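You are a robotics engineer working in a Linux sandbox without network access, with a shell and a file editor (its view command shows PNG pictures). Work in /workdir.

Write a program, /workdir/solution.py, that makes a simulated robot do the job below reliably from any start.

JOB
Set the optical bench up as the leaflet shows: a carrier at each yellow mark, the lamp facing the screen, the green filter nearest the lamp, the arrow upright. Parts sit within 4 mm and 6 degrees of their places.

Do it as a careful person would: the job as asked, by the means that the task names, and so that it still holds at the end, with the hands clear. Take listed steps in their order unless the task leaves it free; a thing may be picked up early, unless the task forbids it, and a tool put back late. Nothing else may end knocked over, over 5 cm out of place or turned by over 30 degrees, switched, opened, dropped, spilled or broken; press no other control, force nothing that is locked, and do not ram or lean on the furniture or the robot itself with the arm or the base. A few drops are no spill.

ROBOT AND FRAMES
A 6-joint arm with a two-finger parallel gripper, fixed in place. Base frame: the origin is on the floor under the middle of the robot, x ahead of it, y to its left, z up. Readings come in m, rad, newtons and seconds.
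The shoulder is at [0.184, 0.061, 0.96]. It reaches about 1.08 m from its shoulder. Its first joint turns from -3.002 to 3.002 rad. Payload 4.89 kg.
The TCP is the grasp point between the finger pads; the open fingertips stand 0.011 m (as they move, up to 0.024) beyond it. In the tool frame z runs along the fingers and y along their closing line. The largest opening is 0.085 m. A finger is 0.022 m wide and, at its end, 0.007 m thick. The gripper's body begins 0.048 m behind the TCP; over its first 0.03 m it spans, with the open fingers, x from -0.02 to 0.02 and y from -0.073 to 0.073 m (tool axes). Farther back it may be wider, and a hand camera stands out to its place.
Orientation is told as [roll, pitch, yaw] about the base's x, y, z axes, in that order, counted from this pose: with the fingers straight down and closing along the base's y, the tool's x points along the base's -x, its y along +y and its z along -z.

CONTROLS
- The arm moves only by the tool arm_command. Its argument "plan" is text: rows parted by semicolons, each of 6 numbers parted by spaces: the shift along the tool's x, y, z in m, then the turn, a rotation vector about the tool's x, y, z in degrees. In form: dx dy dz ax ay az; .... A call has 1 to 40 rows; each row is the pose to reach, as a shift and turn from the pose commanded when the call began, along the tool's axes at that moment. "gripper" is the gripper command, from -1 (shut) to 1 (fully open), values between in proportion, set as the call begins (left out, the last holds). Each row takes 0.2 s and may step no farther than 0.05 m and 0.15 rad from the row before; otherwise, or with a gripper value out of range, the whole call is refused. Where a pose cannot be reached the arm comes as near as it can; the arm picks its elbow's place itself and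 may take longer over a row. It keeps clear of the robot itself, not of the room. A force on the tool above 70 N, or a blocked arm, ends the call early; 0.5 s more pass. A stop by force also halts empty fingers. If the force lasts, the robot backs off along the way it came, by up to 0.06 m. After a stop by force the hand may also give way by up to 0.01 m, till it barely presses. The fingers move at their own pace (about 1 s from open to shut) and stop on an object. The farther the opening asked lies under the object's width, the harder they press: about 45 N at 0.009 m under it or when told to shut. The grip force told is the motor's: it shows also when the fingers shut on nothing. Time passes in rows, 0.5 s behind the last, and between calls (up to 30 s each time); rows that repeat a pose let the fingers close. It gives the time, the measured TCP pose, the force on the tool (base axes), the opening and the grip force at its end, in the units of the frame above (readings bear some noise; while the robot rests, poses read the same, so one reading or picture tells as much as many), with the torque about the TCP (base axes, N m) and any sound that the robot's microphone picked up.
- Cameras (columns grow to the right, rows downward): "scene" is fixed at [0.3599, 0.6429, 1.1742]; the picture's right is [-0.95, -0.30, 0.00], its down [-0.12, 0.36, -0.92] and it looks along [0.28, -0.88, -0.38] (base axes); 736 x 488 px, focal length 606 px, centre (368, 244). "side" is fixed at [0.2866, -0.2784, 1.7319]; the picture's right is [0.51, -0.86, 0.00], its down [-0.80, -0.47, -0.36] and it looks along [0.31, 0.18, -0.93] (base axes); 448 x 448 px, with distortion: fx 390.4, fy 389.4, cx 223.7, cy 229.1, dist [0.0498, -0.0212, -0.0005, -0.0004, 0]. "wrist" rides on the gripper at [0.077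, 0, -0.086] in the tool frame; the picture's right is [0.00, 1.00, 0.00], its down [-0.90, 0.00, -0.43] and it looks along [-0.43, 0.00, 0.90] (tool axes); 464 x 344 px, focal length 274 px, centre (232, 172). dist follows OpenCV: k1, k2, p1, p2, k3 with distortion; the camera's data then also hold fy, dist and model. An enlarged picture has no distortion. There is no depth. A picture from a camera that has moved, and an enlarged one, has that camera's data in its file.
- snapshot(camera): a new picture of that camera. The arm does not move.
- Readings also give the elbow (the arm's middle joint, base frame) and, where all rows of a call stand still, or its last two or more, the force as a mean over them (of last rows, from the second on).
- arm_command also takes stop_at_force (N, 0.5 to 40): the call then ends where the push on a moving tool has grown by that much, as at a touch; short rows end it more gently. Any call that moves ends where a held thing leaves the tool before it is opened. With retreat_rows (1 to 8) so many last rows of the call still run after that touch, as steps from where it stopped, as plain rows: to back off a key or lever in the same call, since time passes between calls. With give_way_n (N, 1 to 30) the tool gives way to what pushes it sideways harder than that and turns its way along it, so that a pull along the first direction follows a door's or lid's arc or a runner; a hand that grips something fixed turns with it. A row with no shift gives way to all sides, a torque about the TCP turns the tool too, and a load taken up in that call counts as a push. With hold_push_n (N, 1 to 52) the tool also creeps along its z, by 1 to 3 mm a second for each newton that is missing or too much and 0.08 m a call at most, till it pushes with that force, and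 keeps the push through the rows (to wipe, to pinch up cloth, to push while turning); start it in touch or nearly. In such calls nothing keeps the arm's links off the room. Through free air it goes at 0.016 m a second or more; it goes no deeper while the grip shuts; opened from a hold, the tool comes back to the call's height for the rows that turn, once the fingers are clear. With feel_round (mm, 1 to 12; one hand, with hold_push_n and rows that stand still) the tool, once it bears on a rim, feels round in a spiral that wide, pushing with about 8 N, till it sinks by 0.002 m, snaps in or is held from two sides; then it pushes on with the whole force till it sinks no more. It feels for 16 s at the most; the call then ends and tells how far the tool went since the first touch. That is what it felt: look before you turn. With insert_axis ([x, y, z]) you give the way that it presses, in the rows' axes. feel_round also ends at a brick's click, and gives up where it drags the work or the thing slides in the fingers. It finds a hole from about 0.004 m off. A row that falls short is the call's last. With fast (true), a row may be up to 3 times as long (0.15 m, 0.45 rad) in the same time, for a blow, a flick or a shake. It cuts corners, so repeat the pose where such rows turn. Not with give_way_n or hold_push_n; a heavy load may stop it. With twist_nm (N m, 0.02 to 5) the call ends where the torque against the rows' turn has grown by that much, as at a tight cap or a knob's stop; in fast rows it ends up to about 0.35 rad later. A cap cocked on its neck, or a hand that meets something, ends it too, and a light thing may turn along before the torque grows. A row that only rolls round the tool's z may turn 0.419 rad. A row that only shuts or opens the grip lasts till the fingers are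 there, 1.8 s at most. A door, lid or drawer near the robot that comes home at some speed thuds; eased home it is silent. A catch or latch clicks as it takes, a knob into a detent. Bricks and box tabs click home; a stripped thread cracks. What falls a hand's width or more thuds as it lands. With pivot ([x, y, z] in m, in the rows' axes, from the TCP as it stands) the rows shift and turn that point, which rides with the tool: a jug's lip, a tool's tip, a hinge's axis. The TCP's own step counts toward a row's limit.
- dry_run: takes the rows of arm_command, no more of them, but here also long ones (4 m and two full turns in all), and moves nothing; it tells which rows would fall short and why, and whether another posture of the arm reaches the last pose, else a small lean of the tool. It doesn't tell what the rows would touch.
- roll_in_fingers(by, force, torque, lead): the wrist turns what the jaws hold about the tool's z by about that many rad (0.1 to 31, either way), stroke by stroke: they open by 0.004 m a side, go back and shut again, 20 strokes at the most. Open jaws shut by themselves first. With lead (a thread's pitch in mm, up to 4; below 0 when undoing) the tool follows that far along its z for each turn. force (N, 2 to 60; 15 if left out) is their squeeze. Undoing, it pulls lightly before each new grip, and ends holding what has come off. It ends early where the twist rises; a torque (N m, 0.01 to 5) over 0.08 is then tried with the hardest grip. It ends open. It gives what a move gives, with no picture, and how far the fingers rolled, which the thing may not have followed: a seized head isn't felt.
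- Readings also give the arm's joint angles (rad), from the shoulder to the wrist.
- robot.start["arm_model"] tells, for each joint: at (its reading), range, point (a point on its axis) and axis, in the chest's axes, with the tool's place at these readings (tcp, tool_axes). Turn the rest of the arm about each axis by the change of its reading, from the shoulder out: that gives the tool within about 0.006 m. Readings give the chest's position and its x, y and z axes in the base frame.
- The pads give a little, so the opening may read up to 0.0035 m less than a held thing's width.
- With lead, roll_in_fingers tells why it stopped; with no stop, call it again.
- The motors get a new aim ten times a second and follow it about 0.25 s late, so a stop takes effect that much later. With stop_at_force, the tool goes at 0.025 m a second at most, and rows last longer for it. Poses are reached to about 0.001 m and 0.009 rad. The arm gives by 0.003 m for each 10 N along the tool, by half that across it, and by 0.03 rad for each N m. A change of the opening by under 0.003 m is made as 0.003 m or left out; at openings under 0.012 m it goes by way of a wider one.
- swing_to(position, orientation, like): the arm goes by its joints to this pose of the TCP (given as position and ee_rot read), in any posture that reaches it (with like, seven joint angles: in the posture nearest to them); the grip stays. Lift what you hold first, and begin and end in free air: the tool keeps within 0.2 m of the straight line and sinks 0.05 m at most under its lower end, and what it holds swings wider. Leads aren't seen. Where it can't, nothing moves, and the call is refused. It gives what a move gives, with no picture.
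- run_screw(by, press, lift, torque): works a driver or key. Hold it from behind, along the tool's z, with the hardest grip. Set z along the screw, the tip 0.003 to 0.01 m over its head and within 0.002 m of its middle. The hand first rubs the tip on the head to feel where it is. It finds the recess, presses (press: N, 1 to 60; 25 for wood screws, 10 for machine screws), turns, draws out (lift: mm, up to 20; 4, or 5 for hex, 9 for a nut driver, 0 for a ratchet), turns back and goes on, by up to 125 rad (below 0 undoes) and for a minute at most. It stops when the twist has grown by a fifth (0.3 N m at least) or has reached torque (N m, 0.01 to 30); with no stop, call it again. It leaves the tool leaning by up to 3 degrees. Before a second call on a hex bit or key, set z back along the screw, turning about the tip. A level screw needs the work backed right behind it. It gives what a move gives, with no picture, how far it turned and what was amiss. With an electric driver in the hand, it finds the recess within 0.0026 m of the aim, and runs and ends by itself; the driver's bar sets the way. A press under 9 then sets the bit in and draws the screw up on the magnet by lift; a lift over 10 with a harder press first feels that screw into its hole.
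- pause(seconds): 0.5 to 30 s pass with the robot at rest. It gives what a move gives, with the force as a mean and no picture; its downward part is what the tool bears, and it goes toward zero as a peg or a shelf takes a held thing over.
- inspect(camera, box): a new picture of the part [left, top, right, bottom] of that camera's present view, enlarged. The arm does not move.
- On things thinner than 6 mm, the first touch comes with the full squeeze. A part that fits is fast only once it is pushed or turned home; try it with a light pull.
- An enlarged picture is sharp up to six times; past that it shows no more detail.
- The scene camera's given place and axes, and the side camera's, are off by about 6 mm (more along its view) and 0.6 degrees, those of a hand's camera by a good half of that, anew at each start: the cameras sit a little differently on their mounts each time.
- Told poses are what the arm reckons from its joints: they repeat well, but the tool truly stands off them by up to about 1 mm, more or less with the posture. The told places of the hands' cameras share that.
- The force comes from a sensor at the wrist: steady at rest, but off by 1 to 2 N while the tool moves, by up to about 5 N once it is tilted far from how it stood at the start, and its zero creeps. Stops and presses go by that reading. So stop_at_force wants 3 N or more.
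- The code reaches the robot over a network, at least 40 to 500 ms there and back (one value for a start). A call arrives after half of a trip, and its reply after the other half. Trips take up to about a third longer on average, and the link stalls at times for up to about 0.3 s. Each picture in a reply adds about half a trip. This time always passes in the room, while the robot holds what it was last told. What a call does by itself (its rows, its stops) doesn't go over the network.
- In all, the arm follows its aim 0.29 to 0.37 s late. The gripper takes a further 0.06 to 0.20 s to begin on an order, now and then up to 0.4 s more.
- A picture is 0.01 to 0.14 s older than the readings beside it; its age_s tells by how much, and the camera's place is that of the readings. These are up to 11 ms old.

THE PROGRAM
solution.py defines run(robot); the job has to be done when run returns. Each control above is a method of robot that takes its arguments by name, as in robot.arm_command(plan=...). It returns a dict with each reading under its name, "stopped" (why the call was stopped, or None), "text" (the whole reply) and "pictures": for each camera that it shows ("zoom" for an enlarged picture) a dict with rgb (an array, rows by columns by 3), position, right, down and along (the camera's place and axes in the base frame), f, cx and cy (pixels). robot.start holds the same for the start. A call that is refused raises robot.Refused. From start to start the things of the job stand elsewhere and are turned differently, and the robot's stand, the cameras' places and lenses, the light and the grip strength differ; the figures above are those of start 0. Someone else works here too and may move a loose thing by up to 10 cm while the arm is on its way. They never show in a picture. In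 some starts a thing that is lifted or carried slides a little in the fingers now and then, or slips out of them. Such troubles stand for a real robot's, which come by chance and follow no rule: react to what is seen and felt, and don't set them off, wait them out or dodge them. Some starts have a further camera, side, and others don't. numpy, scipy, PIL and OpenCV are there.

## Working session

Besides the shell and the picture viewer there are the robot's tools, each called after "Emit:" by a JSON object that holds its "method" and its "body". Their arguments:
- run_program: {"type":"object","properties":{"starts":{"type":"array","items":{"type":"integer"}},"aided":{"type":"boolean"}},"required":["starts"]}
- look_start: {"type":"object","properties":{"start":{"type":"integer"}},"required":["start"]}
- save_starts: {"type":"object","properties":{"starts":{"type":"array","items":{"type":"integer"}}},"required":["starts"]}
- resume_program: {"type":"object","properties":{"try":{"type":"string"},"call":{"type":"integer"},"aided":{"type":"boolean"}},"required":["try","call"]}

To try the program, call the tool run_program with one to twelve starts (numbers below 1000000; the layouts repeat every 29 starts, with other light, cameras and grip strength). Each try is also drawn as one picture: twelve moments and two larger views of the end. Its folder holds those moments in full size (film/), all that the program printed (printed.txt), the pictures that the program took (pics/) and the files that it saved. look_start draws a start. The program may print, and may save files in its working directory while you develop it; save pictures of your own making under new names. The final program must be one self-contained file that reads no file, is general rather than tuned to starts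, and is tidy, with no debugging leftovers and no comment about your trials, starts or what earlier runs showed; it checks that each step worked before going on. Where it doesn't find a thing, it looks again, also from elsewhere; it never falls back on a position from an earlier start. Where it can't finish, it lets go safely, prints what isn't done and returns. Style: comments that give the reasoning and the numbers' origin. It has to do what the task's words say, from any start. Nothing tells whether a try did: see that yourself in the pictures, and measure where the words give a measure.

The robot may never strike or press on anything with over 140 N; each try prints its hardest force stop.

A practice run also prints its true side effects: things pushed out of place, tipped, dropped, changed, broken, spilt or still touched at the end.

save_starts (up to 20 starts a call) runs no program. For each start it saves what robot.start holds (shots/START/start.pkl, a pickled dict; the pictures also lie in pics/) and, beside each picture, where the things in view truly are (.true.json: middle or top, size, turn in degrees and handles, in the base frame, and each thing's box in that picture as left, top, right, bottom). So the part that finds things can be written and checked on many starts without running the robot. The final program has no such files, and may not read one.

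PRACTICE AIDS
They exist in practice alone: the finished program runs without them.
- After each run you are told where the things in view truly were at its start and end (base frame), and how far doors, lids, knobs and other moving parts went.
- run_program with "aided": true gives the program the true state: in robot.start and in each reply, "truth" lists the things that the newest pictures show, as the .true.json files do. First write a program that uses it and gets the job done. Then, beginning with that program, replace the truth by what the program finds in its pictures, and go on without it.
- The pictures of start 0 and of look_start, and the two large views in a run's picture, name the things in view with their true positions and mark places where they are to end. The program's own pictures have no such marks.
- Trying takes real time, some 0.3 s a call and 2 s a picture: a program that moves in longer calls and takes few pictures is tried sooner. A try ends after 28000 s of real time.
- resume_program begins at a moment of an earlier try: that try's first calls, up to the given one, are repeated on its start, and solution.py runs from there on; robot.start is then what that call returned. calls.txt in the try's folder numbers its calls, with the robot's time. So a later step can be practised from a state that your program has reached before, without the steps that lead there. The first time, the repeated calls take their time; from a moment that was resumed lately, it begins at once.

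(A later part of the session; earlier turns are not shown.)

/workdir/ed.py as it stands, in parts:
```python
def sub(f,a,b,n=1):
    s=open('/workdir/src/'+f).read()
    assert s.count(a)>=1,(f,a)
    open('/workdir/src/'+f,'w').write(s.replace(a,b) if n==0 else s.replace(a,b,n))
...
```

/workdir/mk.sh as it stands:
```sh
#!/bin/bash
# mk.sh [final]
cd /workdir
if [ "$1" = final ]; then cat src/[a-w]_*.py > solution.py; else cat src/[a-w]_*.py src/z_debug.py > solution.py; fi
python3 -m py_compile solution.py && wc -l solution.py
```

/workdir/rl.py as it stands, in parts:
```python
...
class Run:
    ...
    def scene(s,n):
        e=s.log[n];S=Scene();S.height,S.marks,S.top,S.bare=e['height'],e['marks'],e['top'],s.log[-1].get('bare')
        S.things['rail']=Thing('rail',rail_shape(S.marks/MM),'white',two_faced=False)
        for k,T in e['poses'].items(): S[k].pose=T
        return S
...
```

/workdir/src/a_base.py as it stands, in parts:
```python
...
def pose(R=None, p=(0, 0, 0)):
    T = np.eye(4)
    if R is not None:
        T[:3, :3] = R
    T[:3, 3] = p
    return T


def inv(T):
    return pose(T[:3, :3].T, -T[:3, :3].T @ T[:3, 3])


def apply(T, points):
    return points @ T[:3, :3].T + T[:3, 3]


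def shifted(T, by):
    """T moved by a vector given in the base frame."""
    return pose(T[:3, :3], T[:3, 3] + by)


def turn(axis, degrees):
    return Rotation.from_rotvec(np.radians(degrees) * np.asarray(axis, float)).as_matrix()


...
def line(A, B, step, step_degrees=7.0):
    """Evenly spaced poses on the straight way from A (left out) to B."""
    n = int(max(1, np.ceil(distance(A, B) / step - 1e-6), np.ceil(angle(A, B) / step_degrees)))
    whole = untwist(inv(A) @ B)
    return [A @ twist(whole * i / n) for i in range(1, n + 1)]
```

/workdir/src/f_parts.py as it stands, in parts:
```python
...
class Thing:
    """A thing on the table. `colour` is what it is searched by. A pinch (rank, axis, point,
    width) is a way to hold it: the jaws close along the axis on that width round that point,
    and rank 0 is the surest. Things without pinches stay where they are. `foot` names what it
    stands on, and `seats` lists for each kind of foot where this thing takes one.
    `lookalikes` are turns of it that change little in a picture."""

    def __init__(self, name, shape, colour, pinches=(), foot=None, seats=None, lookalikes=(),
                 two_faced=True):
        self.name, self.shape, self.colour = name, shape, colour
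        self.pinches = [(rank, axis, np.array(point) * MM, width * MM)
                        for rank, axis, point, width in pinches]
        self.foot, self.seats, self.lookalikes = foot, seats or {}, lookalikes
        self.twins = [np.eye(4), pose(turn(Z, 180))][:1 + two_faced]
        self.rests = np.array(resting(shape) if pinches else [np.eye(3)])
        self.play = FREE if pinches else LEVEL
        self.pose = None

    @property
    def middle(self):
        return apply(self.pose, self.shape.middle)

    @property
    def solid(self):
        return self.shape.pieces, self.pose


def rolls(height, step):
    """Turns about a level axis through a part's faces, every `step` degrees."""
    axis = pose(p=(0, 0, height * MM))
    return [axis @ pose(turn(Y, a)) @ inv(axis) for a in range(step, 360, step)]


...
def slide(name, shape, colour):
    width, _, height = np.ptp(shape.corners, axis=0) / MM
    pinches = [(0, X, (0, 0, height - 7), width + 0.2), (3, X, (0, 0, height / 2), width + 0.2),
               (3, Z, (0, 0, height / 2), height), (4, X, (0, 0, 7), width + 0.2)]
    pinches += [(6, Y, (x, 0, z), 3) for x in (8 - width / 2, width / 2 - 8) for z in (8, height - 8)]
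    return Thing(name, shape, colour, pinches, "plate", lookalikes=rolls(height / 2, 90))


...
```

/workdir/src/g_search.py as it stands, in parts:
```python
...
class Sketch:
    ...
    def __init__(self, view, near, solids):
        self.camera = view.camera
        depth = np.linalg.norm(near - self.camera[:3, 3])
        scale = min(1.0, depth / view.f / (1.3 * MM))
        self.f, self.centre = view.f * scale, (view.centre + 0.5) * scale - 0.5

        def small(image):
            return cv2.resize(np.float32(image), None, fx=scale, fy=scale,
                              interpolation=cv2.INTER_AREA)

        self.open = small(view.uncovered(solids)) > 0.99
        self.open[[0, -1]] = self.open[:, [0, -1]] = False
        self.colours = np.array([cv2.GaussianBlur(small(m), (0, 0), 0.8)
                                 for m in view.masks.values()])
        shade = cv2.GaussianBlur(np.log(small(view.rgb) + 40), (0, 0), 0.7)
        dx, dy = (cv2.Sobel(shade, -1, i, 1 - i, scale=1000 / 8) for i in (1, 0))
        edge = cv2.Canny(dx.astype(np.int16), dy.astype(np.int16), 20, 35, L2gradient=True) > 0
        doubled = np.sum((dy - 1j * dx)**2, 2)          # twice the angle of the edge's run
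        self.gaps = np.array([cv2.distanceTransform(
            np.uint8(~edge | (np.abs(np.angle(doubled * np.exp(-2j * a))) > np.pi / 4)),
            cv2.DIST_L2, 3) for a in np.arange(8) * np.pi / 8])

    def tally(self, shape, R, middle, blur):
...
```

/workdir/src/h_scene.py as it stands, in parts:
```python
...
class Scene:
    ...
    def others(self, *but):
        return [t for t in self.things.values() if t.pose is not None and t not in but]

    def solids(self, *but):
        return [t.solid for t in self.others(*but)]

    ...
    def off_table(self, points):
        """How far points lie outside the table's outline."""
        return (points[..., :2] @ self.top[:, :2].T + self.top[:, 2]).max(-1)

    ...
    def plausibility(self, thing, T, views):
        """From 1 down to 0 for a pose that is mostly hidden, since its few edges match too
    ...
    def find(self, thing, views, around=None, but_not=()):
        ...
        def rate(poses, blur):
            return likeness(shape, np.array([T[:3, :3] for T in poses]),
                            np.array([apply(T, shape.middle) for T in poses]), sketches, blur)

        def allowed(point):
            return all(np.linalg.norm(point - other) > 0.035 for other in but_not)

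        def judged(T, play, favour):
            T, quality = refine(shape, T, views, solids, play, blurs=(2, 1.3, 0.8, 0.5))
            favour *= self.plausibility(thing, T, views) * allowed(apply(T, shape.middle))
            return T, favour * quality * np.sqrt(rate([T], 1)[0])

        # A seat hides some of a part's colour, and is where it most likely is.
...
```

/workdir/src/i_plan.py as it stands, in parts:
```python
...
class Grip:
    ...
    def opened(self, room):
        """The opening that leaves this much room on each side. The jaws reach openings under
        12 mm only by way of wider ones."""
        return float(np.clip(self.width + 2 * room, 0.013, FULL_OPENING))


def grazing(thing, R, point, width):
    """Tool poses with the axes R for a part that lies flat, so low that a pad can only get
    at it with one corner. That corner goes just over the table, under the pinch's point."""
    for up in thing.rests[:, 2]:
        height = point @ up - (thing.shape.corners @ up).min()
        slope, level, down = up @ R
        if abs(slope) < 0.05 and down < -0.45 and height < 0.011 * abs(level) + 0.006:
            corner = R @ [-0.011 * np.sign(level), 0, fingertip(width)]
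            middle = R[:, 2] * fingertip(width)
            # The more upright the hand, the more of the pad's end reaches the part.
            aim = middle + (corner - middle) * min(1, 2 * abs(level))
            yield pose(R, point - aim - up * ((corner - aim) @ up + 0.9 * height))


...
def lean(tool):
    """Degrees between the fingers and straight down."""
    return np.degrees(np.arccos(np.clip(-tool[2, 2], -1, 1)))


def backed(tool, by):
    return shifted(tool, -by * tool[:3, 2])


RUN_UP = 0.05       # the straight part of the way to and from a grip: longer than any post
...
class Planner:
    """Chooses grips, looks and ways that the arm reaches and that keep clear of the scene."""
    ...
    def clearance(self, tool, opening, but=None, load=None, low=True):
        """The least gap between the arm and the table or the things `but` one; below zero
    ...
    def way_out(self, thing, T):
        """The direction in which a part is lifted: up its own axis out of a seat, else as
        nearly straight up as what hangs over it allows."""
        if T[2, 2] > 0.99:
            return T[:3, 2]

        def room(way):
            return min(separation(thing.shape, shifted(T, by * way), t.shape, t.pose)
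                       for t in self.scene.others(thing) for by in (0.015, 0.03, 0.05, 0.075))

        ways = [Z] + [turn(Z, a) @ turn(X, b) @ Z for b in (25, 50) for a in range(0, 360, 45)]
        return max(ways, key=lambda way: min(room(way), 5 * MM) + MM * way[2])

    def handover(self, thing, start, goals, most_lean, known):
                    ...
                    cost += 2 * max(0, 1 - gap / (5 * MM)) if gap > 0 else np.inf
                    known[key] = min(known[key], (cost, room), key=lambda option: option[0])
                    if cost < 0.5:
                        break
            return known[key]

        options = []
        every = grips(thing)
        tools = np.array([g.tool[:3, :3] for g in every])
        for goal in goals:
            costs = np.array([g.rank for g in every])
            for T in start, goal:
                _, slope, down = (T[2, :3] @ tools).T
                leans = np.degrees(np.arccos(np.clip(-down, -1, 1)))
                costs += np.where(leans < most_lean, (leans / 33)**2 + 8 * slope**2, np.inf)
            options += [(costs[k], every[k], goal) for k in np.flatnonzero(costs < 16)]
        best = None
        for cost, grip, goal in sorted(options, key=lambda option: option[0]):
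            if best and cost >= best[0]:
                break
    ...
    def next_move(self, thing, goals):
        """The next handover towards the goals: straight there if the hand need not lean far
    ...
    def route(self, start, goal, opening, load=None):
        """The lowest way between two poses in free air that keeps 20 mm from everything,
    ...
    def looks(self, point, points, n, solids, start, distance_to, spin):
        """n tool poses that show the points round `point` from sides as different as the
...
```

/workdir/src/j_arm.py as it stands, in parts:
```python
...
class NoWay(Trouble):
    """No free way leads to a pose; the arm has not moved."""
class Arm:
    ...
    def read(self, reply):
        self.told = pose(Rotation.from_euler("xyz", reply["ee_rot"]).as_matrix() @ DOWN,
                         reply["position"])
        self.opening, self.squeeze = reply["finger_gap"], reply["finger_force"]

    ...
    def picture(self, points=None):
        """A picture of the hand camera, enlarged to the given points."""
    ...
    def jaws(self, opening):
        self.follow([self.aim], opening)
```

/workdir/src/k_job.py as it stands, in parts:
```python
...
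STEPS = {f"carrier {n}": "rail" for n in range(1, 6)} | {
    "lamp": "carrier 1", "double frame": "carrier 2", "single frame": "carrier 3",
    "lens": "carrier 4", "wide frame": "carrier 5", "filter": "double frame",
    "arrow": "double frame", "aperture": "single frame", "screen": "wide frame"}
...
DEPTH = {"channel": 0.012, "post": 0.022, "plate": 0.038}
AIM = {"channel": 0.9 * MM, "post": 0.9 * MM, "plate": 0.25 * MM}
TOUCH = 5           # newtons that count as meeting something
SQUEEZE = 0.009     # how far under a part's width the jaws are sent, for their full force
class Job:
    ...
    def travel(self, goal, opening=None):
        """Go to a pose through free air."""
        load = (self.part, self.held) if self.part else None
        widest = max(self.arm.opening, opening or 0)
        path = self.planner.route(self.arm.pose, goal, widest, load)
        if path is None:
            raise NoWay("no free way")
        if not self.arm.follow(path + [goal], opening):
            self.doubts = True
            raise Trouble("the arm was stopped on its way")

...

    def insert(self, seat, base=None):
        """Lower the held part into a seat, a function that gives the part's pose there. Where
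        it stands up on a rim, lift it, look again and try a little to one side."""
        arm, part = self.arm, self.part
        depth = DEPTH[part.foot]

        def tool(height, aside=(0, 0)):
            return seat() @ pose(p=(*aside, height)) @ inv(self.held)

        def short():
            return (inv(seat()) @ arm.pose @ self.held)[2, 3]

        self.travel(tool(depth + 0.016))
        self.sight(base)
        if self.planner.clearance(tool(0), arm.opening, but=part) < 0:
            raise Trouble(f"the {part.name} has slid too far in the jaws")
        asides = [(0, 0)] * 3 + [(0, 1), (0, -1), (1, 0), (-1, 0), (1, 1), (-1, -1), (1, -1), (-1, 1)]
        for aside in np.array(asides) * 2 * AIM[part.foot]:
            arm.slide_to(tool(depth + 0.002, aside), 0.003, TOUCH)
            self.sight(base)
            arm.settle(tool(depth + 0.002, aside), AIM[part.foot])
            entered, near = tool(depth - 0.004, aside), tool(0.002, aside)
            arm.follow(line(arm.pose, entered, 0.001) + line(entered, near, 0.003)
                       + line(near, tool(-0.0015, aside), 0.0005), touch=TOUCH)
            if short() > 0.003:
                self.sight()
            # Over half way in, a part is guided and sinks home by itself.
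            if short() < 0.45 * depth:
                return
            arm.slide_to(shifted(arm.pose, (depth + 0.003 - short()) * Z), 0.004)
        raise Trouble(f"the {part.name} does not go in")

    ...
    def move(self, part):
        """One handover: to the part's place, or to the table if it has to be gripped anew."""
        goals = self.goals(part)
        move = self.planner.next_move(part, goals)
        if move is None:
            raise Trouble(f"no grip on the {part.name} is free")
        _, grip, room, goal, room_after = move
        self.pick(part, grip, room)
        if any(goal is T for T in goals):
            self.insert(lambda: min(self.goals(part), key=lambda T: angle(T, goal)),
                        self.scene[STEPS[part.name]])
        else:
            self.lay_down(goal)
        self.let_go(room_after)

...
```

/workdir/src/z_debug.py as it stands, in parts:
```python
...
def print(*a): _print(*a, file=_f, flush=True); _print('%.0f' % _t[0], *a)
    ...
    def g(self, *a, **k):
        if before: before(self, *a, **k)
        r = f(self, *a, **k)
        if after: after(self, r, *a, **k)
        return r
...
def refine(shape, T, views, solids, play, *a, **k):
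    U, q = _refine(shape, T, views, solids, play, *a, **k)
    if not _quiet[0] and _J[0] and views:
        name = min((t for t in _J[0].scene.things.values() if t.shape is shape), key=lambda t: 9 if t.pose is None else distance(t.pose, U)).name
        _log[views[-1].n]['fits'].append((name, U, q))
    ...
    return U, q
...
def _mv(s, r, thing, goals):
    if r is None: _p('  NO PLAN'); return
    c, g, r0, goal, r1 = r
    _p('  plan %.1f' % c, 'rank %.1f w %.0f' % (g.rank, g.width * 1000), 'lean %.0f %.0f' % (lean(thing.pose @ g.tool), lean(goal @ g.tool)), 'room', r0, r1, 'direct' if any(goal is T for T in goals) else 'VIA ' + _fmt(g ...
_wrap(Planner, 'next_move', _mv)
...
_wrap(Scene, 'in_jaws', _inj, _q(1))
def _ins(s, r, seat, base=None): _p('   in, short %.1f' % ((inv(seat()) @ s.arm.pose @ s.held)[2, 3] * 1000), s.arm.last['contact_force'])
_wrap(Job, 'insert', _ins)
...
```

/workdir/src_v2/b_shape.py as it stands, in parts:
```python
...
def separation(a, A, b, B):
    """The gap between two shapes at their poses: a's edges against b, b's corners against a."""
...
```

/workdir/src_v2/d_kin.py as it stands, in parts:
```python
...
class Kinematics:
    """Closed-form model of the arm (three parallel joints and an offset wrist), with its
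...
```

```bash
cd /workdir && cp -r src src_v3 && cat > e1.py <<'EOF'
exec(open('/workdir/ed.py').read())
sub('src/i_plan.py',"        slope, level, down = up @ R\n","        level, slope, down = up @ R\n")
sub('src/i_plan.py',"""        if T[2, 2] > 0.99:
            return T[:3, 2]
""","""        if abs(T[2, 2]) > 0.99:
            return T[:3, 2] * np.sign(T[2, 2])
""")
sub('src/i_plan.py',"""                       for t in self.scene.others(thing) for by in (0.015, 0.03, 0.05, 0.075))
""","""                       for t in self.scene.others(thing)
                       for by in (0.005, 0.01, 0.02, 0.03, 0.05, 0.075))
""")
sub('src/i_plan.py',"""        grip, room at the start, goal, room at the goal), or None. `known` keeps the checks.\"\"\"""",
"""        grip, room at the start, goal, room at the goal), or None. The lower a goal, the better.
        `known` keeps the checks.\"\"\"""")
sub('src/i_plan.py',"""            costs = np.array([g.rank for g in every])
""","""            costs = np.array([g.rank for g in every]) + 150 * (goal[2, 3] - lowest)
""")
sub('src/i_plan.py',"""        tools = np.array([g.tool[:3, :3] for g in every])
""","""        tools = np.array([g.tool[:3, :3] for g in every])
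        lowest = min([goal[2, 3] for goal in goals], default=0)
""")
sub('src/g_search.py',"""            cv2.DIST_L2, 3) for a in np.arange(8) * np.pi / 8])
""","""            cv2.DIST_L2, 3) for a in np.arange(8) * np.pi / 8]).clip(0, 99)
""")
# slides
sub('src/f_parts.py',"""    `lookalikes` are turns of it that change little in a picture.\"\"\"

    def __init__(self, name, shape, colour, pinches=(), foot=None, seats=None, lookalikes=(),
                 two_faced=True):""","""    `lookalikes` are turns of it that change little in a picture, and `upended` is the turn,
    if any, that swaps its top and foot and changes nothing.\"\"\"

    def __init__(self, name, shape, colour, pinches=(), foot=None, seats=None, lookalikes=(),
                 two_faced=True, upended=None):""")
sub('src/f_parts.py',"""        self.foot, self.seats, self.lookalikes = foot, seats or {}, lookalikes
""","""        self.foot, self.seats = foot, seats or {}
        self.lookalikes, self.upended = lookalikes, upended
""")
sub('src/f_parts.py',"""    return Thing(name, shape, colour, pinches, "plate", lookalikes=rolls(height / 2, 90))
""","""    turns = rolls(height / 2, 90)
    return Thing(name, shape, colour, pinches, "plate", lookalikes=turns,
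                 upended=None if shape.drawn.any() else turns[1])
""")
sub('src/h_scene.py',"""            T, quality = refine(shape, T, views, solids, play, blurs=(2, 1.3, 0.8, 0.5))
            favour *= self.plausibility(thing, T, views) * allowed(apply(T, shape.middle))
            return T, favour * quality * np.sqrt(rate([T], 1)[0])
""","""            if thing.upended is not None and T[2, 2] < -0.1:
                T = T @ thing.upended
            T, quality = refine(shape, T, views, solids, play, blurs=(2, 1.3, 0.8, 0.5))
            favour *= self.plausibility(thing, T, views) * allowed(apply(T, shape.middle))
            # Bare steel mirrors what is round it, so a wrong colour says little against it.
            return T, favour * quality * np.sqrt(rate([T], 1)[0] + 0.12 * (thing.colour == "bare"))
""")
sub('src/k_job.py',"""        widest = max(self.arm.opening, opening or 0)
        path = self.planner.route(self.arm.pose, goal, widest, load)
        if path is None:
            raise NoWay("no free way")
""","""        path = self.planner.route(self.arm.pose, goal, opening or self.arm.opening, load)
        if path is None:
            raise NoWay("no free way")
        if opening and opening < self.arm.opening - 0.005:
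            self.arm.jaws(opening)
""")
sub('src/k_job.py',"""    def insert(self, seat, base=None):
        \"\"\"Lower the held part into a seat, a function that gives the part's pose there. Where
        it stands up on a rim, lift it, look again and try a little to one side.\"\"\"""",
"""    def insert(self, seat, base=None, spare=0):
        \"\"\"Lower the held part into a seat, a function that gives the part's pose there, but for
        the last `spare` metres. Where it stands up on a rim, lift it, look again and try a
        little to one side.\"\"\"""")
sub('src/k_job.py',"clearance(tool(0), arm.opening","clearance(tool(spare), arm.opening")
sub('src/k_job.py',"tool(depth - 0.004, aside), tool(0.002, aside)","tool(depth - 0.004, aside), tool(spare + 0.002, aside)")
sub('src/k_job.py',"line(near, tool(-0.0015, aside), 0.0005)","line(near, tool(spare - 0.0015, aside), 0.0005)")
sub('src/k_job.py',"if short() > 0.003:","if short() > spare + 0.003:")
sub('src/k_job.py',"""        goals = self.goals(part)
        move = self.planner.next_move(part, goals)
""","""        home = self.goals(part)
        goals = [shifted(T, spare * Z) for spare in SPARE[part.foot] for T in home]
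        move = self.planner.next_move(part, goals)
""")
sub('src/k_job.py',"""                        self.scene[STEPS[part.name]])
        else:""","""                        self.scene[STEPS[part.name]], goal[2, 3] - home[0][2, 3])
        else:""")
sub('src/k_job.py',"""TOUCH = 5 ""","""# Pads that hold a slide aslant meet the frame before the slide is home: it is let go up to
# 12 mm early then, with over two thirds of it guided by the grooves.
SPARE = {"channel": [0], "post": [0], "plate": [0, 0.004, 0.008, 0.012]}
TOUCH = 5 """)
sub('src/z_debug.py',"def _ins(s, r, seat, base=None):","def _ins(s, r, seat, base=None, spare=0):")
sub('src/z_debug.py',"'direct' if any(goal is T for T in goals)","'direct +%.0f' % (1000 * (goal[2, 3] - goals[0][2, 3])) if any(goal is T for T in goals)")
EOF
python3 e1.py && ./mk.sh && cat lib.py | head -30 && ls shots | head -40 && ls runs
```

```text
Traceback (most recent call last):
  File "/workdir/e1.py", line 2, in <module>
    sub('src/i_plan.py',"        slope, level, down = up @ R\n","        level, slope, down = up @ R\n")
    ~~~^^^^^^^^^^^^^^^^^^^^^^^^^^^^^^^^^^^^^^^^^^^^^^^^^^^^^^^^^^^^^^^^^^^^^^^^^^^^^^^^^^^^^^^^^^^^^^^^^
  File "<string>", line 2, in sub
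FileNotFoundError: [Errno 2] No such file or directory: '/workdir/src/src/i_plan.py'
```

```bash
cd /workdir && cat ed.py && sed -i "s#'src/#'#" e1.py && python3 e1.py && ./mk.sh && cat lib.py | head -30 && ls shots | head -40 | tr '\n' ' ' && ls runs | tr '\n' ' '
```

```text
def sub(f,a,b,n=1):
    s=open('/workdir/src/'+f).read()
    assert s.count(a)>=1,(f,a)
    open('/workdir/src/'+f,'w').write(s.replace(a,b) if n==0 else s.replace(a,b,n))
def between(f,a,b,new):
    s=open('/workdir/src/'+f).read();i=s.index(a);j=s.index(b,i) if b else len(s)
    open('/workdir/src/'+f,'w').write(s[:i]+new+s[j:])
2078 solution.py
import pickle,time,sys,glob
from dv import *
for f in sorted(glob.glob('src/[a-w]_*.py')): exec(compile(open(f).read(),f,'exec'))
np.set_printoptions(precision=4,suppress=True,linewidth=170)
REC=[30,2,33,6,41,15,46,23,55,27,48,0]
def load(s):
    items,truth,st=pickle.load(open(f'runs/009_start{s}/log.pkl','rb'));o=Optics()
    V={}
    for i in items: V.setdefault(i['tag'],[]).append(View(i['pic'],0.085,o))
    o.learn_tint(V['survey']);return V,o,truth,st
def draw(view,items,sc=1):
    im=view.rgb.astype(np.uint8).copy()
    if sc!=1: im=cv2.resize(im,None,fx=sc,fy=sc,interpolation=cv2.INTER_CUBIC)
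    for k,(sh,T) in enumerate(items):
        oth=[(s.pieces,U) for j,(s,U) in enumerate(items) if j!=k]
        P,px,n,dp,rim=view.edges(sh,T,oth)
        for p,r in zip((px+0.5)*sc-0.5,rim): cv2.circle(im,(int(p[0]*16),int(p[1]*16)),9,(0,255,0) if r==1 else (0,255,255),-1,cv2.LINE_AA,4)
    return im
PAL=dict(bare=(0,255,255),table=(190,180,150),yellow=(255,230,0),blue=(0,60,255),red=(255,0,0),green=(0,200,0),wood=(160,90,20),white=(255,255,255),dark=(0,0,0))
def classes(v):
    im=np.full(v.rgb.shape,(120,0,140),np.uint8)
    for c,m in v.masks.items(): im[m>0]=PAL[c]
    im[v.uncovered()==0]=(70,70,70);return im
0 1 10 11 12 13 14 15 16 17 18 19 2 20 21 22 23 24 25 26 27 28 3 4 5 6 7 8 9 002_start1 004_start0 005_start0 006_start0 007_start0 008_start0 009_start0 009_start15 009_start2 009_start23 009_start27 009_start30 009_start33 009_start41 009_start46 009_start48 009_start55 009_start6 010_start0 011_start0 012_start0 012_start1 012_start10 012_start11 012_start2 012_start3 012_start4 012_start5 012_start6 012_start7 012_start8 012_start9 013_start291 013_start292 013_start294 013_start307 013_start313 013_start317 
```

```bash
cd /workdir && cat > t20.py <<'EOF'
# planner-level simulation with random drops
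exec(open('rl.py').read().split("if __name__")[0])
def first_scene(R):
    for n in range(24,60):
        e=R.log[n]
        if e['marks'] is not None and sum(T is not None for T in e['poses'].values())>=17 and e['poses']['leaflet'] is not None: return R.scene(n)
def chain(J,P,part,verbose=False):
    out=[]
    for k in range(4):
        home=J.goals(part);goals=[shifted(T,s*Z) for s in SPARE[part.foot] for T in home]
        t=time.time();m=P.next_move(part,goals);t=time.time()-t
        if m is None: out.append('NOPLAN');return False,out
        c,g,r0,goal,r1=m;direct=any(goal is T for T in goals)
        s='%.1f/r%.1f/w%.0f/l%.0f,%.0f/%s/%.0fs'%(c,g.rank,g.width*1000,lean(part.pose@g.tool),lean(goal@g.tool),'+%.0f'%(1000*(goal[2,3]-home[0][2,3])) if direct else 'via',t)
        look=P.looks(part.middle,apply(part.pose,part.shape.skin)[::20],3,J.scene.solids(part),np.eye(4),0.23,0)
        if len(look)<2: s+='FEWLOOKS'
        hov=backed(part.pose@g.tool,RUN_UP)
        if look and P.route(look[-1],hov,g.opened(r0)) is None: s+='NOROUTE1'
        up=shifted(part.pose@g.tool,RUN_UP*P.way_out(part,part.pose));held=inv(g.tool)
        over=(shifted(goal,(DEPTH[part.foot]+0.016-(goal[2,3]-home[0][2,3]))*Z) if direct else shifted(goal,0.025*Z))@g.tool
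        if P.route(up,over,g.width,(part,held)) is None: s+='NOROUTE2'
        out.append(s)
        if direct: return 'NO' not in ''.join(out),out
        part.pose=goal
    return False,out
rng=np.random.default_rng(int(sys.argv[1]))
for d in sys.argv[3:]:
    R=Run('runs/'+d);S=first_scene(R);K=Kinematics(R.log[-1]['start']);P=Planner(K,S);J=Job.__new__(Job);J.scene=S
    print('####',d,flush=True)
    for name in STEPS:
        part=S[name];T0=part.pose
        if T0 is None: print(name,'unknown');part.pose=J.goals(part)[0];continue
        ok,out=chain(J,P,part);print('%-13s'%name,'ok ' if ok else 'BAD',out,flush=True)
        G=J.goals(part)[0]
        for i in range(int(sys.argv[2]) if name not in('carrier 1','carrier 2','carrier 4') else 0):
            for _ in range(200):
                Rr=turn(Z,rng.random()*360)@part.rests[rng.integers(len(part.rests))]
                if part.foot=='plate' and abs(Rr[2,1])<.9: continue
                p=T0[:3,3]+(G[:3,3]-T0[:3,3])*rng.random()+rng.normal(size=3)*0.04
                T=pose(Rr,p);T[2,3]+=S.height-apply(T,part.shape.corners)[:,2].min()
                if S.off_table(apply(T,part.shape.corners)).max()<0 and all(min(separation(part.shape,T,t.shape,t.pose),separation(t.shape,t.pose,part.shape,T))>0.001 for t in S.others(part)): break
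            part.pose=T;near=min(separation(part.shape,T,t.shape,t.pose) for t in S.others(part))
            ok,out=chain(J,P,part);print('   drop up',Rr[2].round(1),'near %.0f r %.2f'%(near*1000,np.linalg.norm((T[:3,3]-K.base)[:2])),'ok ' if ok else 'BAD',out,flush=True)
        part.pose=G
EOF
(timeout 560 python3 t20.py 1 2 013_start313 > /tmp/o1.txt 2>&1 &) ; timeout 560 python3 t20.py 2 2 013_start317 > /tmp/o2.txt 2>&1; cat /tmp/o1.txt /tmp/o2.txt
```

```text
#### 013_start313
carrier 1     ok  ['0.7/r0.6/w22/l1,0/+0/2s']
carrier 2     ok  ['0.7/r0.6/w22/l1,0/+0/1s']
carrier 3     ok  ['0.7/r0.6/w22/l1,0/+0/1s']
   drop up [ 0.  -0.9 -0.4] near 25 r 0.67 BAD ['2.0/r2.0/w36/l2,2/via/7s', '2.0/r2.0/w36/l2,2/via/5s', '2.0/r2.0/w36/l2,2/via/5s', '2.0/r2.0/w36/l2,2/via/4s']
   drop up [-1.   0.  -0.3] near 2 r 0.74 BAD ['NOPLAN']
carrier 4     ok  ['0.6/r0.6/w22/l1,0/+0/0s']
carrier 5     ok  ['0.7/r0.6/w22/l2,0/+0/0s']
   drop up [ 0.   0.9 -0.4] near 5 r 0.85 ok  ['2.0/r2.0/w36/l2,2/via/5s', '10.1/r3.8/w36/l51,60/via/4s', '0.6/r0.6/w22/l0,0/+0/0s']
   drop up [-0.  0. -1.] near 12 r 0.83 BAD ['3.0/r3.0/w40/l0,0/via/5s', '2.0/r2.0/w36/l0,0/via/5s', '2.0/r2.0/w36/l0,0/via/5s', '2.0/r2.0/w36/l0,0/via/6s']
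lamp          ok  ['0.1/r0.0/w62/l6,8/via/6s', '2.6/r0.0/w62/l38,38/+0/0s']
   drop up [ 0. -1.  0.] near 3 r 0.84 ok  ['2.0/r2.0/w42/l0,0/via/2s', '11.4/r6.8/w42/l45,48/via/3s', '2.7/r0.0/w62/l38,38/+0/0s']
   drop up [1.  0.  0.3] near 8 r 0.89 ok  ['1.7/r0.6/w62/l23,23/via/3s', '2.6/r0.0/w62/l38,38/+0/0s']
double frame  ok  ['5.6/r1.8/w59/l45,45/+0/2s']
   drop up [-1.  0.  0.] near 7 r 0.72 ok  ['9.9/r6.0/w28/l37,53/+0/13s']
   drop up [-1.  0.  0.] near 3 r 0.70 BAD ['9.6/r5.8/w44/l45,45/via/14sNOROUTE2', '5.6/r1.8/w59/l45,45/+0/0s']
single frame  ok  ['0.0/r0.0/w59/l1,0/+0/2s']
   drop up [ 0. -1.  0.] near 25 r 0.80 ok  ['7.1/r2.4/w59/l45,45/+0/1s']
   drop up [0.8 0.  0.6] near 3 r 0.78 ok  ['7.3/r6.0/w12/l30,23/+0/1s']
lens          ok  ['4.0/r0.0/w56/l1,0/+0/4s']
   drop up [ 0. -1.  0.] near 15 r 0.72 ok  ['3.3/r1.8/w56/l0,0/via/13s', '7.3/r2.4/w56/l52,38/+0/0s']
   drop up [0.9 0.  0.4] near 11 r 0.84 ok  ['7.3/r5.0/w12/l38,30/+0/0s']
wide frame    ok  ['1.5/r1.5/w8/l0,0/+0/2s']
   drop up [-0.6  0.   0.8] near 14 r 0.58 ok  ['6.2/r1.5/w8/l40,0/+0/0s']
   drop up [-0.  0. -1.] near 20 r 0.69 BAD ['8.7/r3.9/w8/l38,53/via/15sNOROUTE1', '8.6/r3.9/w8/l45,45/+0/9s']
filter        ok  ['5.9/r0.0/w50/l44,45/+12/2s']
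   drop up [ 0. -1.  0.] near 7 r 0.91 BAD ['NOPLAN']
   drop up [ 0. -1.  0.] near 7 r 0.81 BAD ['NOPLAN']
arrow         ok  ['1.6/r0.6/w50/l1,0/+4/2s']
   drop up [0. 1. 0.] near 7 r 0.72 BAD ['NOPLAN']
   drop up [0. 1. 0.] near 7 r 0.81 BAD ['NOPLAN']
aperture      ok  ['2.8/r0.0/w50/l24,22/+12/2s']
   drop up [ 0. -1.  0.] near 7 r 0.85 BAD ['NOPLAN']
   drop up [0. 1. 0.] near 7 r 0.81 BAD ['NOPLAN']
screen        ok  ['1.6/r0.0/w80/l13,15/+8/1s']
   drop up [ 0. -1.  0.] near 7 r 0.83 BAD ['NOPLAN']
   drop up [0. 1. 0.] near 7 r 0.81 BAD ['NOPLAN']
#### 013_start317
carrier 1     ok  ['0.7/r0.6/w22/l0,0/+0/2s']
carrier 2     ok  ['0.7/r0.6/w22/l1,0/+0/1s']
carrier 3     ok  ['0.7/r0.6/w22/l1,0/+0/1s']
   drop up [ 1.   0.  -0.3] near 25 r 0.51 ok  ['7.4/r1.8/w22/l46,60/+0/1s']
   drop up [ 0.   0.9 -0.4] near 25 r 0.58 BAD ['2.0/r2.0/w36/l2,2/via/5s', '2.0/r2.0/w36/l2,2/via/5s', '2.0/r2.0/w36/l2,2/via/5s', '2.0/r2.0/w36/l2,2/via/5s']
carrier 4     ok  ['0.7/r0.6/w22/l1,0/+0/1s']
carrier 5     ok  ['0.7/r0.6/w22/l0,0/+0/1s']
   drop up [0. 0. 1.] near 25 r 0.65 ok  ['0.7/r0.6/w22/l0,0/+0/0s']
   drop up [-1.   0.  -0.3] near 13 r 0.67 ok  ['1.7/r1.2/w22/l16,16/via/5s', '7.4/r1.8/w22/l46,60/+0/0s']
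lamp          ok  ['9.7/r3.2/w42/l38,58/+0/5s']
   drop up [-1.   0.   0.3] near 1 r 0.79 BAD ['2.8/r2.7/w10/l2,2/via/4sNOROUTE2', '6.6/r0.0/w62/l37,38/+0/0s']
   drop up [ 0. -1.  0.] near 3 r 0.75 ok  ['11.7/r6.8/w42/l38,55/via/2s', '2.6/r0.0/w62/l38,38/+0/0s']
double frame  ok  ['0.7/r0.6/w59/l1,0/via/15s', '5.6/r1.8/w59/l45,45/+0/0s']
   drop up [0. 1. 0.] near 4 r 0.68 ok  ['0.6/r0.6/w59/l0,0/via/12s', '5.6/r1.8/w59/l45,45/+0/0s']
   drop up [ 0. -1.  0.] near 25 r 0.67 ok  ['0.7/r0.6/w59/l0,0/via/12s', '5.6/r1.8/w59/l45,45/+0/0s']
single frame  ok  ['0.0/r0.0/w59/l1,0/+0/2s']
   drop up [-0.  0. -1.] near 25 r 0.86 ok  ['7.1/r2.4/w59/l45,45/via/12s', '7.1/r2.4/w59/l45,45/+0/0s']
   drop up [0.8 0.  0.6] near 18 r 0.74 ok  ['7.3/r6.0/w12/l30,23/+0/1s']
lens          ok  ['4.0/r0.0/w56/l1,0/+0/2s']
   drop up [0.9 0.  0.4] near 8 r 0.69 BAD ['7.2/r5.0/w12/l30,38/+0/0sNOROUTE2']
   drop up [0.9 0.  0.4] near 1 r 0.72 ok  ['8.2/r5.6/w12/l30,38/+0/8s']
wide frame    ok  ['1.5/r1.5/w8/l1,0/+0/2s']
   drop up [-1.  0.  0.] near 7 r 0.73 ok  ['11.1/r6.4/w44/l45,45/via/18s', '8.7/r3.9/w8/l45,45/+0/10s']
   drop up [1. 0. 0.] near 23 r 0.58 ok  ['9.8/r6.0/w12/l45,45/+0/9s']
filter        ok  ['1.5/r0.6/w50/l2,0/+4/2s']
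   drop up [0. 1. 0.] near 7 r 0.72 BAD ['NOPLAN']
   drop up [0. 1. 0.] near 7 r 0.64 BAD ['NOPLAN']
arrow         ok  ['1.5/r0.6/w50/l1,0/+4/1s']
   drop up [ 0. -1.  0.] near 7 r 0.65 BAD ['NOPLAN']
   drop up [ 0. -1.  0.] near 7 r 0.68 BAD ['NOPLAN']
aperture      ok  ['1.5/r0.0/w50/l1,0/+8/2s']
   drop up [ 0. -1.  0.] near 7 r 0.68 ok  ['4.8/r2.4/w50/l8,8/via/12s', '7.9/r2.4/w50/l60,30/+0/0s']
   drop up [ 0. -1.  0.] near 7 r 0.65 BAD ['NOPLAN']
screen        ok  ['1.0/r0.6/w80/l2,0/+0/2s']
   drop up [ 0. -1.  0.] near 7 r 0.70 BAD ['NOPLAN']
   drop up [0. 1. 0.] near 7 r 0.68 BAD ['NOPLAN']
```

```bash
cd /workdir && grep -n -B6 -A14 "left the tool" runs/012_start*/printed.txt runs/013_start*/log.txt | cut -c1-230 | head -120
```

```text
runs/012_start0/printed.txt-23- 142.9| 108    fit carrier 1 v23 q 0.78 d [ 0. -0.  0.] [-0.1 -0.1  0.3]
runs/012_start0/printed.txt-24- 142.9| 109   plan 0.7 rank 0.6 w 22 lean 0 0 room 0.008 0.008 direct
runs/012_start0/printed.txt-25- 150.4| 109    fit carrier 1 v24 q 0.89 d [-0.6  0.3  0.2] [ 0.1  0.  -0.1]
runs/012_start0/printed.txt-26- 154.5| 109    fit carrier 1 v25 q 0.89 d [-0.3 -0.2  0.3] [ 0.   0.1 -0. ]
runs/012_start0/printed.txt-27- 154.5| 109    settle [-0.1  0.5  0.1] [-0.1 -0.  -0.2]
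runs/012_start0/printed.txt-28- 157.0| 109    jaws 13.0 -> 22.0 38N [-0.2, 0.9, 1.2]
runs/012_start0/printed.txt:29: 159.2| 109    STOP stopped in row 7: the held thing left the tool; the commanded pose is now the measured one [0.2, 0.7, -0.1] []
runs/012_start0/printed.txt-30-carrier 1: the carrier 1 did not come up
runs/012_start0/printed.txt-31- 160.6| 109    jaws 13.0 -> 13.3 0N [0.2, 0.5, 0.0]
runs/012_start0/printed.txt-32- 228.1| 118   find carrier 1 v42 0.49 ([0.5259, -0.1268, 0.7622], 0)
runs/012_start0/printed.txt-33- 249.9| 119   find carrier 1 v45 0.69 ([0.526, -0.1268, 0.7621], 0)
runs/012_start0/printed.txt-34- 249.9| 119    fit carrier 1 v45 q 0.80 d [ 0.  -0.1  0. ] [-0.1 -0.   0.1]
runs/012_start0/printed.txt-35- 249.9| 119   plan 0.7 rank 0.6 w 22 lean 0 0 room 0.008 0.008 direct
runs/012_start0/printed.txt-36- 255.2| 119    fit carrier 1 v46 q 0.90 d [-0.6  0.1  0.2] [ 0.  -0.1 -0.3]
runs/012_start0/printed.txt-37- 259.3| 119    fit carrier 1 v47 q 0.87 d [-0.2 -0.   0.2] [-0.  -0.  -0.2]
runs/012_start0/printed.txt-38- 259.3| 119    settle [-0.2  0.3  0.3] [-0.1  0.1 -0.1]
runs/012_start0/printed.txt-39- 261.8| 119    jaws 13.0 -> 22.0 37N [0.6, 0.0, 1.7]
runs/012_start0/printed.txt-40- 264.9| 120    held v48 q 0.86 [ 0.7 -0.4 -0.1] [ 0.2 -0.   0.2] 
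runs/012_start0/printed.txt-41- 270.9| 120    held v49 q 0.85 [ 0.7 -0.5 -0.1] [ 0.1 -0.1  0.2] 
runs/012_start0/printed.txt-42- 270.9| 120    fit rail v49 q 0.79 d [-0.3  0.  -0. ] [-0. -0.  0.]
runs/012_start0/printed.txt-43- 274.1| 121    held v50 q 0.82 [ 0.8 -0.4 -0.2] [ 0.2 -0.1  0.2] 
--
runs/012_start7/printed.txt-43- 205.5| 115    jaws 13.0 -> 21.9 29N [-0.4, -0.2, 0.2]
runs/012_start7/printed.txt-44- 208.6| 116    held v34 q 0.82 [ 0.3  1.8 -0.1] [-0.2 -0.5 -0.2] 
runs/012_start7/printed.txt-45- 215.5| 117    held v35 q 0.86 [ 0.1  1.7 -0.1] [-0.2 -0.3 -0.3] 
runs/012_start7/printed.txt-46- 215.5| 117    fit rail v35 q 0.24 d [ 0.9  0.2 -0. ] [-0.  0. -0.]
runs/012_start7/printed.txt-47-carrier 1: the rail is no longer where it was
runs/012_start7/printed.txt-48- 218.2| 117    jaws 13.0 -> 21.9 29N [-0.5, -0.4, -0.8]
runs/012_start7/printed.txt:49: 220.8| 117    STOP stopped in row 8: the held thing left the tool; the commanded pose is now the measured one [-0.2, -0.1, -0.1] []
runs/012_start7/printed.txt-50-carrier 1: the arm was stopped on its way
runs/012_start7/printed.txt-51- 222.0| 117    jaws 13.0 -> 13.2 0N [0.0, 0.1, 0.1]
runs/012_start7/printed.txt-52- 289.5| 126   find carrier 1 v52 0.41 ([0.5378, -0.0891, 0.7571], 105)
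runs/012_start7/printed.txt-53- 311.6| 127   find carrier 1 v55 0.60 ([0.5379, -0.0886, 0.7567], 106)
runs/012_start7/printed.txt-54- 311.6| 127    fit carrier 1 v55 q 0.76 d [ 0.1 -0.   0. ] [-0.2 -0.1 -0. ]
runs/012_start7/printed.txt-55- 311.6| 127   plan 8.0 rank 1.8 w 22 lean 46 60 room 0.008 0.008 direct
runs/012_start7/printed.txt-56- 317.9| 127    fit carrier 1 v56 q 0.86 d [0.3 0.4 0.1] [ 0.2  0.1 -0.1]
runs/012_start7/printed.txt-57- 321.7| 127    fit carrier 1 v57 q 0.82 d [0.  0.1 0.1] [ 0.1 -0.1 -0. ]
runs/012_start7/printed.txt-58- 321.7| 127    settle [-0.2 -0.4  0.4] [ 0.3 -0.1 -0.1]
runs/012_start7/printed.txt-59- 324.2| 127    jaws 13.0 -> 21.9 29N [0.8, 0.0, 0.1]
runs/012_start7/printed.txt-60- 327.6| 128    held v58 q 0.88 [ 0.8  1.7 -0.4] [-0.3  0.3  0.3] 
runs/012_start7/printed.txt-61- 336.1| 129    held v59 q 0.85 [0.2 1.9 0.6] [ 0.1 -0.1  0.2] SLID 1.0 0.6
runs/012_start7/printed.txt-62- 336.1| 129    fit rail v59 q 0.23 d [ 1.1  0.1 -0.2] [ 0. -0. -0.]
runs/012_start7/printed.txt-63-carrier 1: the rail is no longer where it was
--
runs/012_start7/printed.txt-255-1041.2| 171    fit carrier 2 v163 q 0.80 d [-0.  0.  0.] [0. 0. 0.]
runs/012_start7/printed.txt-256-1041.2| 171   plan 0.7 rank 0.6 w 22 lean 0 0 room 0.008 0.008 direct
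runs/012_start7/printed.txt-257-1046.5| 171    fit carrier 2 v164 q 0.88 d [ 2.  -1.6 -0.1] [ 0.1 -0.1 -0.1]
runs/012_start7/printed.txt-258-1050.5| 171    fit carrier 2 v165 q 0.81 d [-0.1 -0.4 -0. ] [-0.  0.  0.]
runs/012_start7/printed.txt-259-1050.5| 171    settle [ 0.3 -0.5 -0.2] [-0.   0.  -0.1]
runs/012_start7/printed.txt-260-1053.1| 171    jaws 13.0 -> 21.9 28N [0.0, -0.5, 0.2]
runs/012_start7/printed.txt:261:1056.0| 171    STOP stopped in row 10: the held thing left the tool; the commanded pose is now the measured one [0.1, -0.3, -0.5] []
runs/012_start7/printed.txt-262-carrier 2: the carrier 2 did not come up
runs/012_start7/printed.txt-263-1057.3| 171    jaws 13.0 -> 13.2 0N [-0.1, 0.0, -0.5]
runs/012_start7/printed.txt-264-1129.2| 173   gone aperture
runs/012_start7/printed.txt-265-1129.2| 181   find aperture v182 0.17 ([0.807, -0.4028, 0.7715], 0)
runs/012_start7/printed.txt-266-1129.2| 187   find carrier 2 v182 0.39 ([0.505, -0.2916, 0.762], 1)
runs/012_start7/printed.txt-267-1159.6| 187   find carrier 2 v185 0.65 ([0.5053, -0.2914, 0.7624], 0)
runs/012_start7/printed.txt-268-1159.6| 187    fit carrier 2 v185 q 0.76 d [ 0. -0. -0.] [-0.2  0.1  0. ]
runs/012_start7/printed.txt-269-1159.6| 187   plan 0.7 rank 0.6 w 22 lean 1 0 room 0.008 0.008 direct
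runs/012_start7/printed.txt-270-1164.9| 188    fit carrier 2 v186 q 0.86 d [-1.7 -1.4 -0.6] [ 0.4  0.  -0.2]
runs/012_start7/printed.txt-271-1169.0| 188    fit carrier 2 v187 q 0.80 d [-0.3  0.3 -0.3] [ 0.2 -0.  -0.1]
runs/012_start7/printed.txt-272-1171.8| 188    settle [0.4 0.2 0. ] [-0.1  0.  -0.1]
runs/012_start7/printed.txt-273-1173.5| 188    jaws 13.0 -> 21.9 29N [-0.5, -0.4, 0.1]
runs/012_start7/printed.txt-274-1176.6| 188    held v188 q 0.86 [-0.2  1.7  0.3] [-0.1 -0.1  0.1] 
runs/012_start7/printed.txt-275-1185.0| 189    held v189 q 0.86 [-0.2  1.8  0.4] [-0.  -0.3 -0.2] SLID 1.8 0.5
--
runs/012_start7/printed.txt-334-1397.4| 199    jaws 13.0 -> 21.9 28N [-0.1, -0.5, 0.3]
runs/012_start7/printed.txt-335-1400.5| 200    held v220 q 0.87 [0.5 1.8 0.6] [-0.1 -0.3 -0.1] 
runs/012_start7/printed.txt-336-1408.1| 201    held v221 q 0.84 [0.5 1.7 0.8] [-0.1 -0.3  0.1] 
runs/012_start7/printed.txt-337-1408.1| 201    fit rail v221 q 0.23 d [ 0.9 -0.2  0. ] [ 0.  0. -0.]
runs/012_start7/printed.txt-338-carrier 3: the rail is no longer where it was
runs/012_start7/printed.txt-339-1410.8| 201    jaws 13.0 -> 21.9 29N [0.1, -0.8, -0.7]
runs/012_start7/printed.txt:340:1416.0| 201    STOP stopped in row 20: the held thing left the tool; the commanded pose is now the measured one [-0.3, -0.4, -0.1] []
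runs/012_start7/printed.txt-341-carrier 3: the arm was stopped on its way
runs/012_start7/printed.txt-342-1417.4| 201    jaws 13.0 -> 13.2 0N [-0.2, -0.1, -0.4]
runs/012_start7/printed.txt-343-1490.9| 212   find carrier 3 v238 0.40 ([0.5186, -0.3748, 0.7618], 1)
runs/012_start7/printed.txt-344-1517.4| 213   find carrier 3 v241 0.63 ([0.519, -0.3749, 0.7624], 1)
runs/012_start7/printed.txt-345-1517.4| 213    fit carrier 3 v241 q 0.75 d [0.  0.  0.1] [-0.   0.1 -0. ]
runs/012_start7/printed.txt-346-1517.4| 213   plan 0.7 rank 0.6 w 22 lean 1 0 room 0.008 0.008 direct
runs/012_start7/printed.txt-347-1521.7| 213    fit carrier 3 v242 q 0.84 d [-1.7 -0.6 -0.5] [ 0.2 -0.1 -0.1]
runs/012_start7/printed.txt-348-1525.7| 213    fit carrier 3 v243 q 0.81 d [ 0.1  0.1 -0.3] [ 0.2 -0.1 -0. ]
runs/012_start7/printed.txt-349-1525.7| 213    settle [-0.7  0.  -0.8] [ 0.1  0.1 -0.3]
runs/012_start7/printed.txt-350-1528.3| 213    jaws 13.0 -> 21.9 30N [0.1, -0.7, 0.2]
runs/012_start7/printed.txt-351-1531.4| 214    held v244 q 0.85 [0.4 1.6 0.4] [-0.6 -0.  -0.3] SLID 2.0 0.5
runs/012_start7/printed.txt-352-1539.5| 214    held v245 q 0.85 [0.4 1.8 0.3] [-0.3 -0.1 -0.4] 
runs/012_start7/printed.txt-353-1539.5| 214    fit rail v245 q 0.23 d [ 0.8 -0.3 -0. ] [ 0.  0. -0.]
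runs/012_start7/printed.txt-354-carrier 3: the rail is no longer where it was
--
runs/012_start7/printed.txt-467-1946.3| 238   plan 0.7 rank 0.6 w 22 lean 0 0 room 0.008 0.008 direct
runs/012_start7/printed.txt-468-1951.2| 238    fit carrier 4 v306 q 0.87 d [-1.5 -0.7 -0.2] [ 0.1  0.1 -0.2]
runs/012_start7/printed.txt-469-1955.0| 239    fit carrier 4 v307 q 0.81 d [-0. -0. -0.] [ 0.  -0.1 -0.1]
runs/012_start7/printed.txt-470-1955.0| 239    settle [ 0.1 -0.2 -0.2] [-0.2 -0.2 -0. ]
runs/012_start7/printed.txt-471-1957.9| 239    jaws 13.0 -> 21.9 30N [-0.1, -1.0, 0.0]
runs/012_start7/printed.txt-472-1961.0| 239    held v308 q 0.86 [-1.1  1.7  1.4] [-0.4  1.  -0.5] SLID 2.0 1.2
runs/012_start7/printed.txt:473:1965.1| 239    STOP stopped in row 6: the held thing left the tool; the commanded pose is now the measured one [0.1, -0.8, -0.4] []
runs/012_start7/printed.txt-474-carrier 4: the arm was stopped on its way
runs/012_start7/printed.txt-475-1966.4| 239    jaws 13.0 -> 13.2 0N [-0.1, -1.1, -0.6]
runs/012_start7/printed.txt-476-2042.0| 250   find carrier 4 v325 0.36 ([0.6684, -0.4404, 0.7613], 1)
runs/012_start7/printed.txt-477-2065.4| 251   find carrier 4 v328 0.53 ([0.6685, -0.4404, 0.762], 0)
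runs/012_start7/printed.txt-478-2065.4| 251    fit carrier 4 v328 q 0.71 d [-0.   0.  -0.1] [ 0.2 -0.1  0.1]
runs/012_start7/printed.txt-479-2065.4| 251   plan 0.7 rank 0.6 w 22 lean 0 0 room 0.008 0.008 direct
runs/012_start7/printed.txt-480-2071.3| 251    fit carrier 4 v329 q 0.86 d [-1.5 -0.7 -0.3] [ 0.   0.1 -0.4]
runs/012_start7/printed.txt-481-2075.3| 251    fit carrier 4 v330 q 0.84 d [ 0.   0.2 -0. ] [ 0.  -0.  -0.1]
runs/012_start7/printed.txt-482-2075.3| 251    settle [ 0.6 -0.5  0.1] [-0.1 -0.1 -0.2]
runs/012_start7/printed.txt-483-2077.8| 251    jaws 13.0 -> 21.9 31N [0.1, -0.5, -0.1]
runs/012_start7/printed.txt-484-2080.9| 252    held v331 q 0.85 [-0.3  1.8  0.1] [-0.1 -0.  -0.1] 
runs/012_start7/printed.txt:485:2084.5| 252    STOP stopped in row 5: the held thing left the tool; the commanded pose is now the measured one [0.3, -0.7, -0.6] []
runs/012_start7/printed.txt-486-carrier 4: the arm was stopped on its way
runs/012_start7/printed.txt-487-2085.8| 252    jaws 13.0 -> 12.3 0N [-0.1, -0.9, 0.0]
runs/012_start7/printed.txt-488-2156.8| 262   find carrier 4 v348 0.37 ([0.6676, -0.4502, 0.7619], 1)
runs/012_start7/printed.txt-489-2180.8| 263   find carrier 4 v351 0.56 ([0.6678, -0.4501, 0.7622], 0)
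runs/012_start7/printed.txt-490-2180.8| 263    fit carrier 4 v351 q 0.73 d [ 0.1  0.  -0.1] [0.1 0.1 0.1]
runs/012_start7/printed.txt-491-2180.8| 263   plan 0.7 rank 0.6 w 22 lean 0 0 room 0.008 0.008 direct
runs/012_start7/printed.txt-492-2185.7| 263    fit carrier 4 v352 q 0.85 d [-1.5 -0.6 -0.3] [-0.  -0.1 -0.4]
runs/012_start7/printed.txt-493-2190.0| 263    fit carrier 4 v353 q 0.78 d [ 0.3  0.2 -0.1] [ 0.1 -0.2 -0.1]
runs/012_start7/printed.txt-494-2190.0| 263    settle [ 0.4 -0.5  0.1] [ 0.   0.2 -0.3]
runs/012_start7/printed.txt-495-2192.7| 263    jaws 13.0 -> 21.9 30N [0.0, -0.7, -0.5]
runs/012_start7/printed.txt-496-2195.8| 264    held v354 q 0.86 [-0.4  1.8  0.3] [-0.1 -0.3 -0. ] 
runs/012_start7/printed.txt-497-2203.3| 265    held v355 q 0.82 [-0.1  1.9 -0. ] [ 0.  -0.5  0. ] 
runs/012_start7/printed.txt-498-2203.3| 265    fit rail v355 q 0.20 d [ 0.3 -0.4  0. ] [0. 0. 0.]
```

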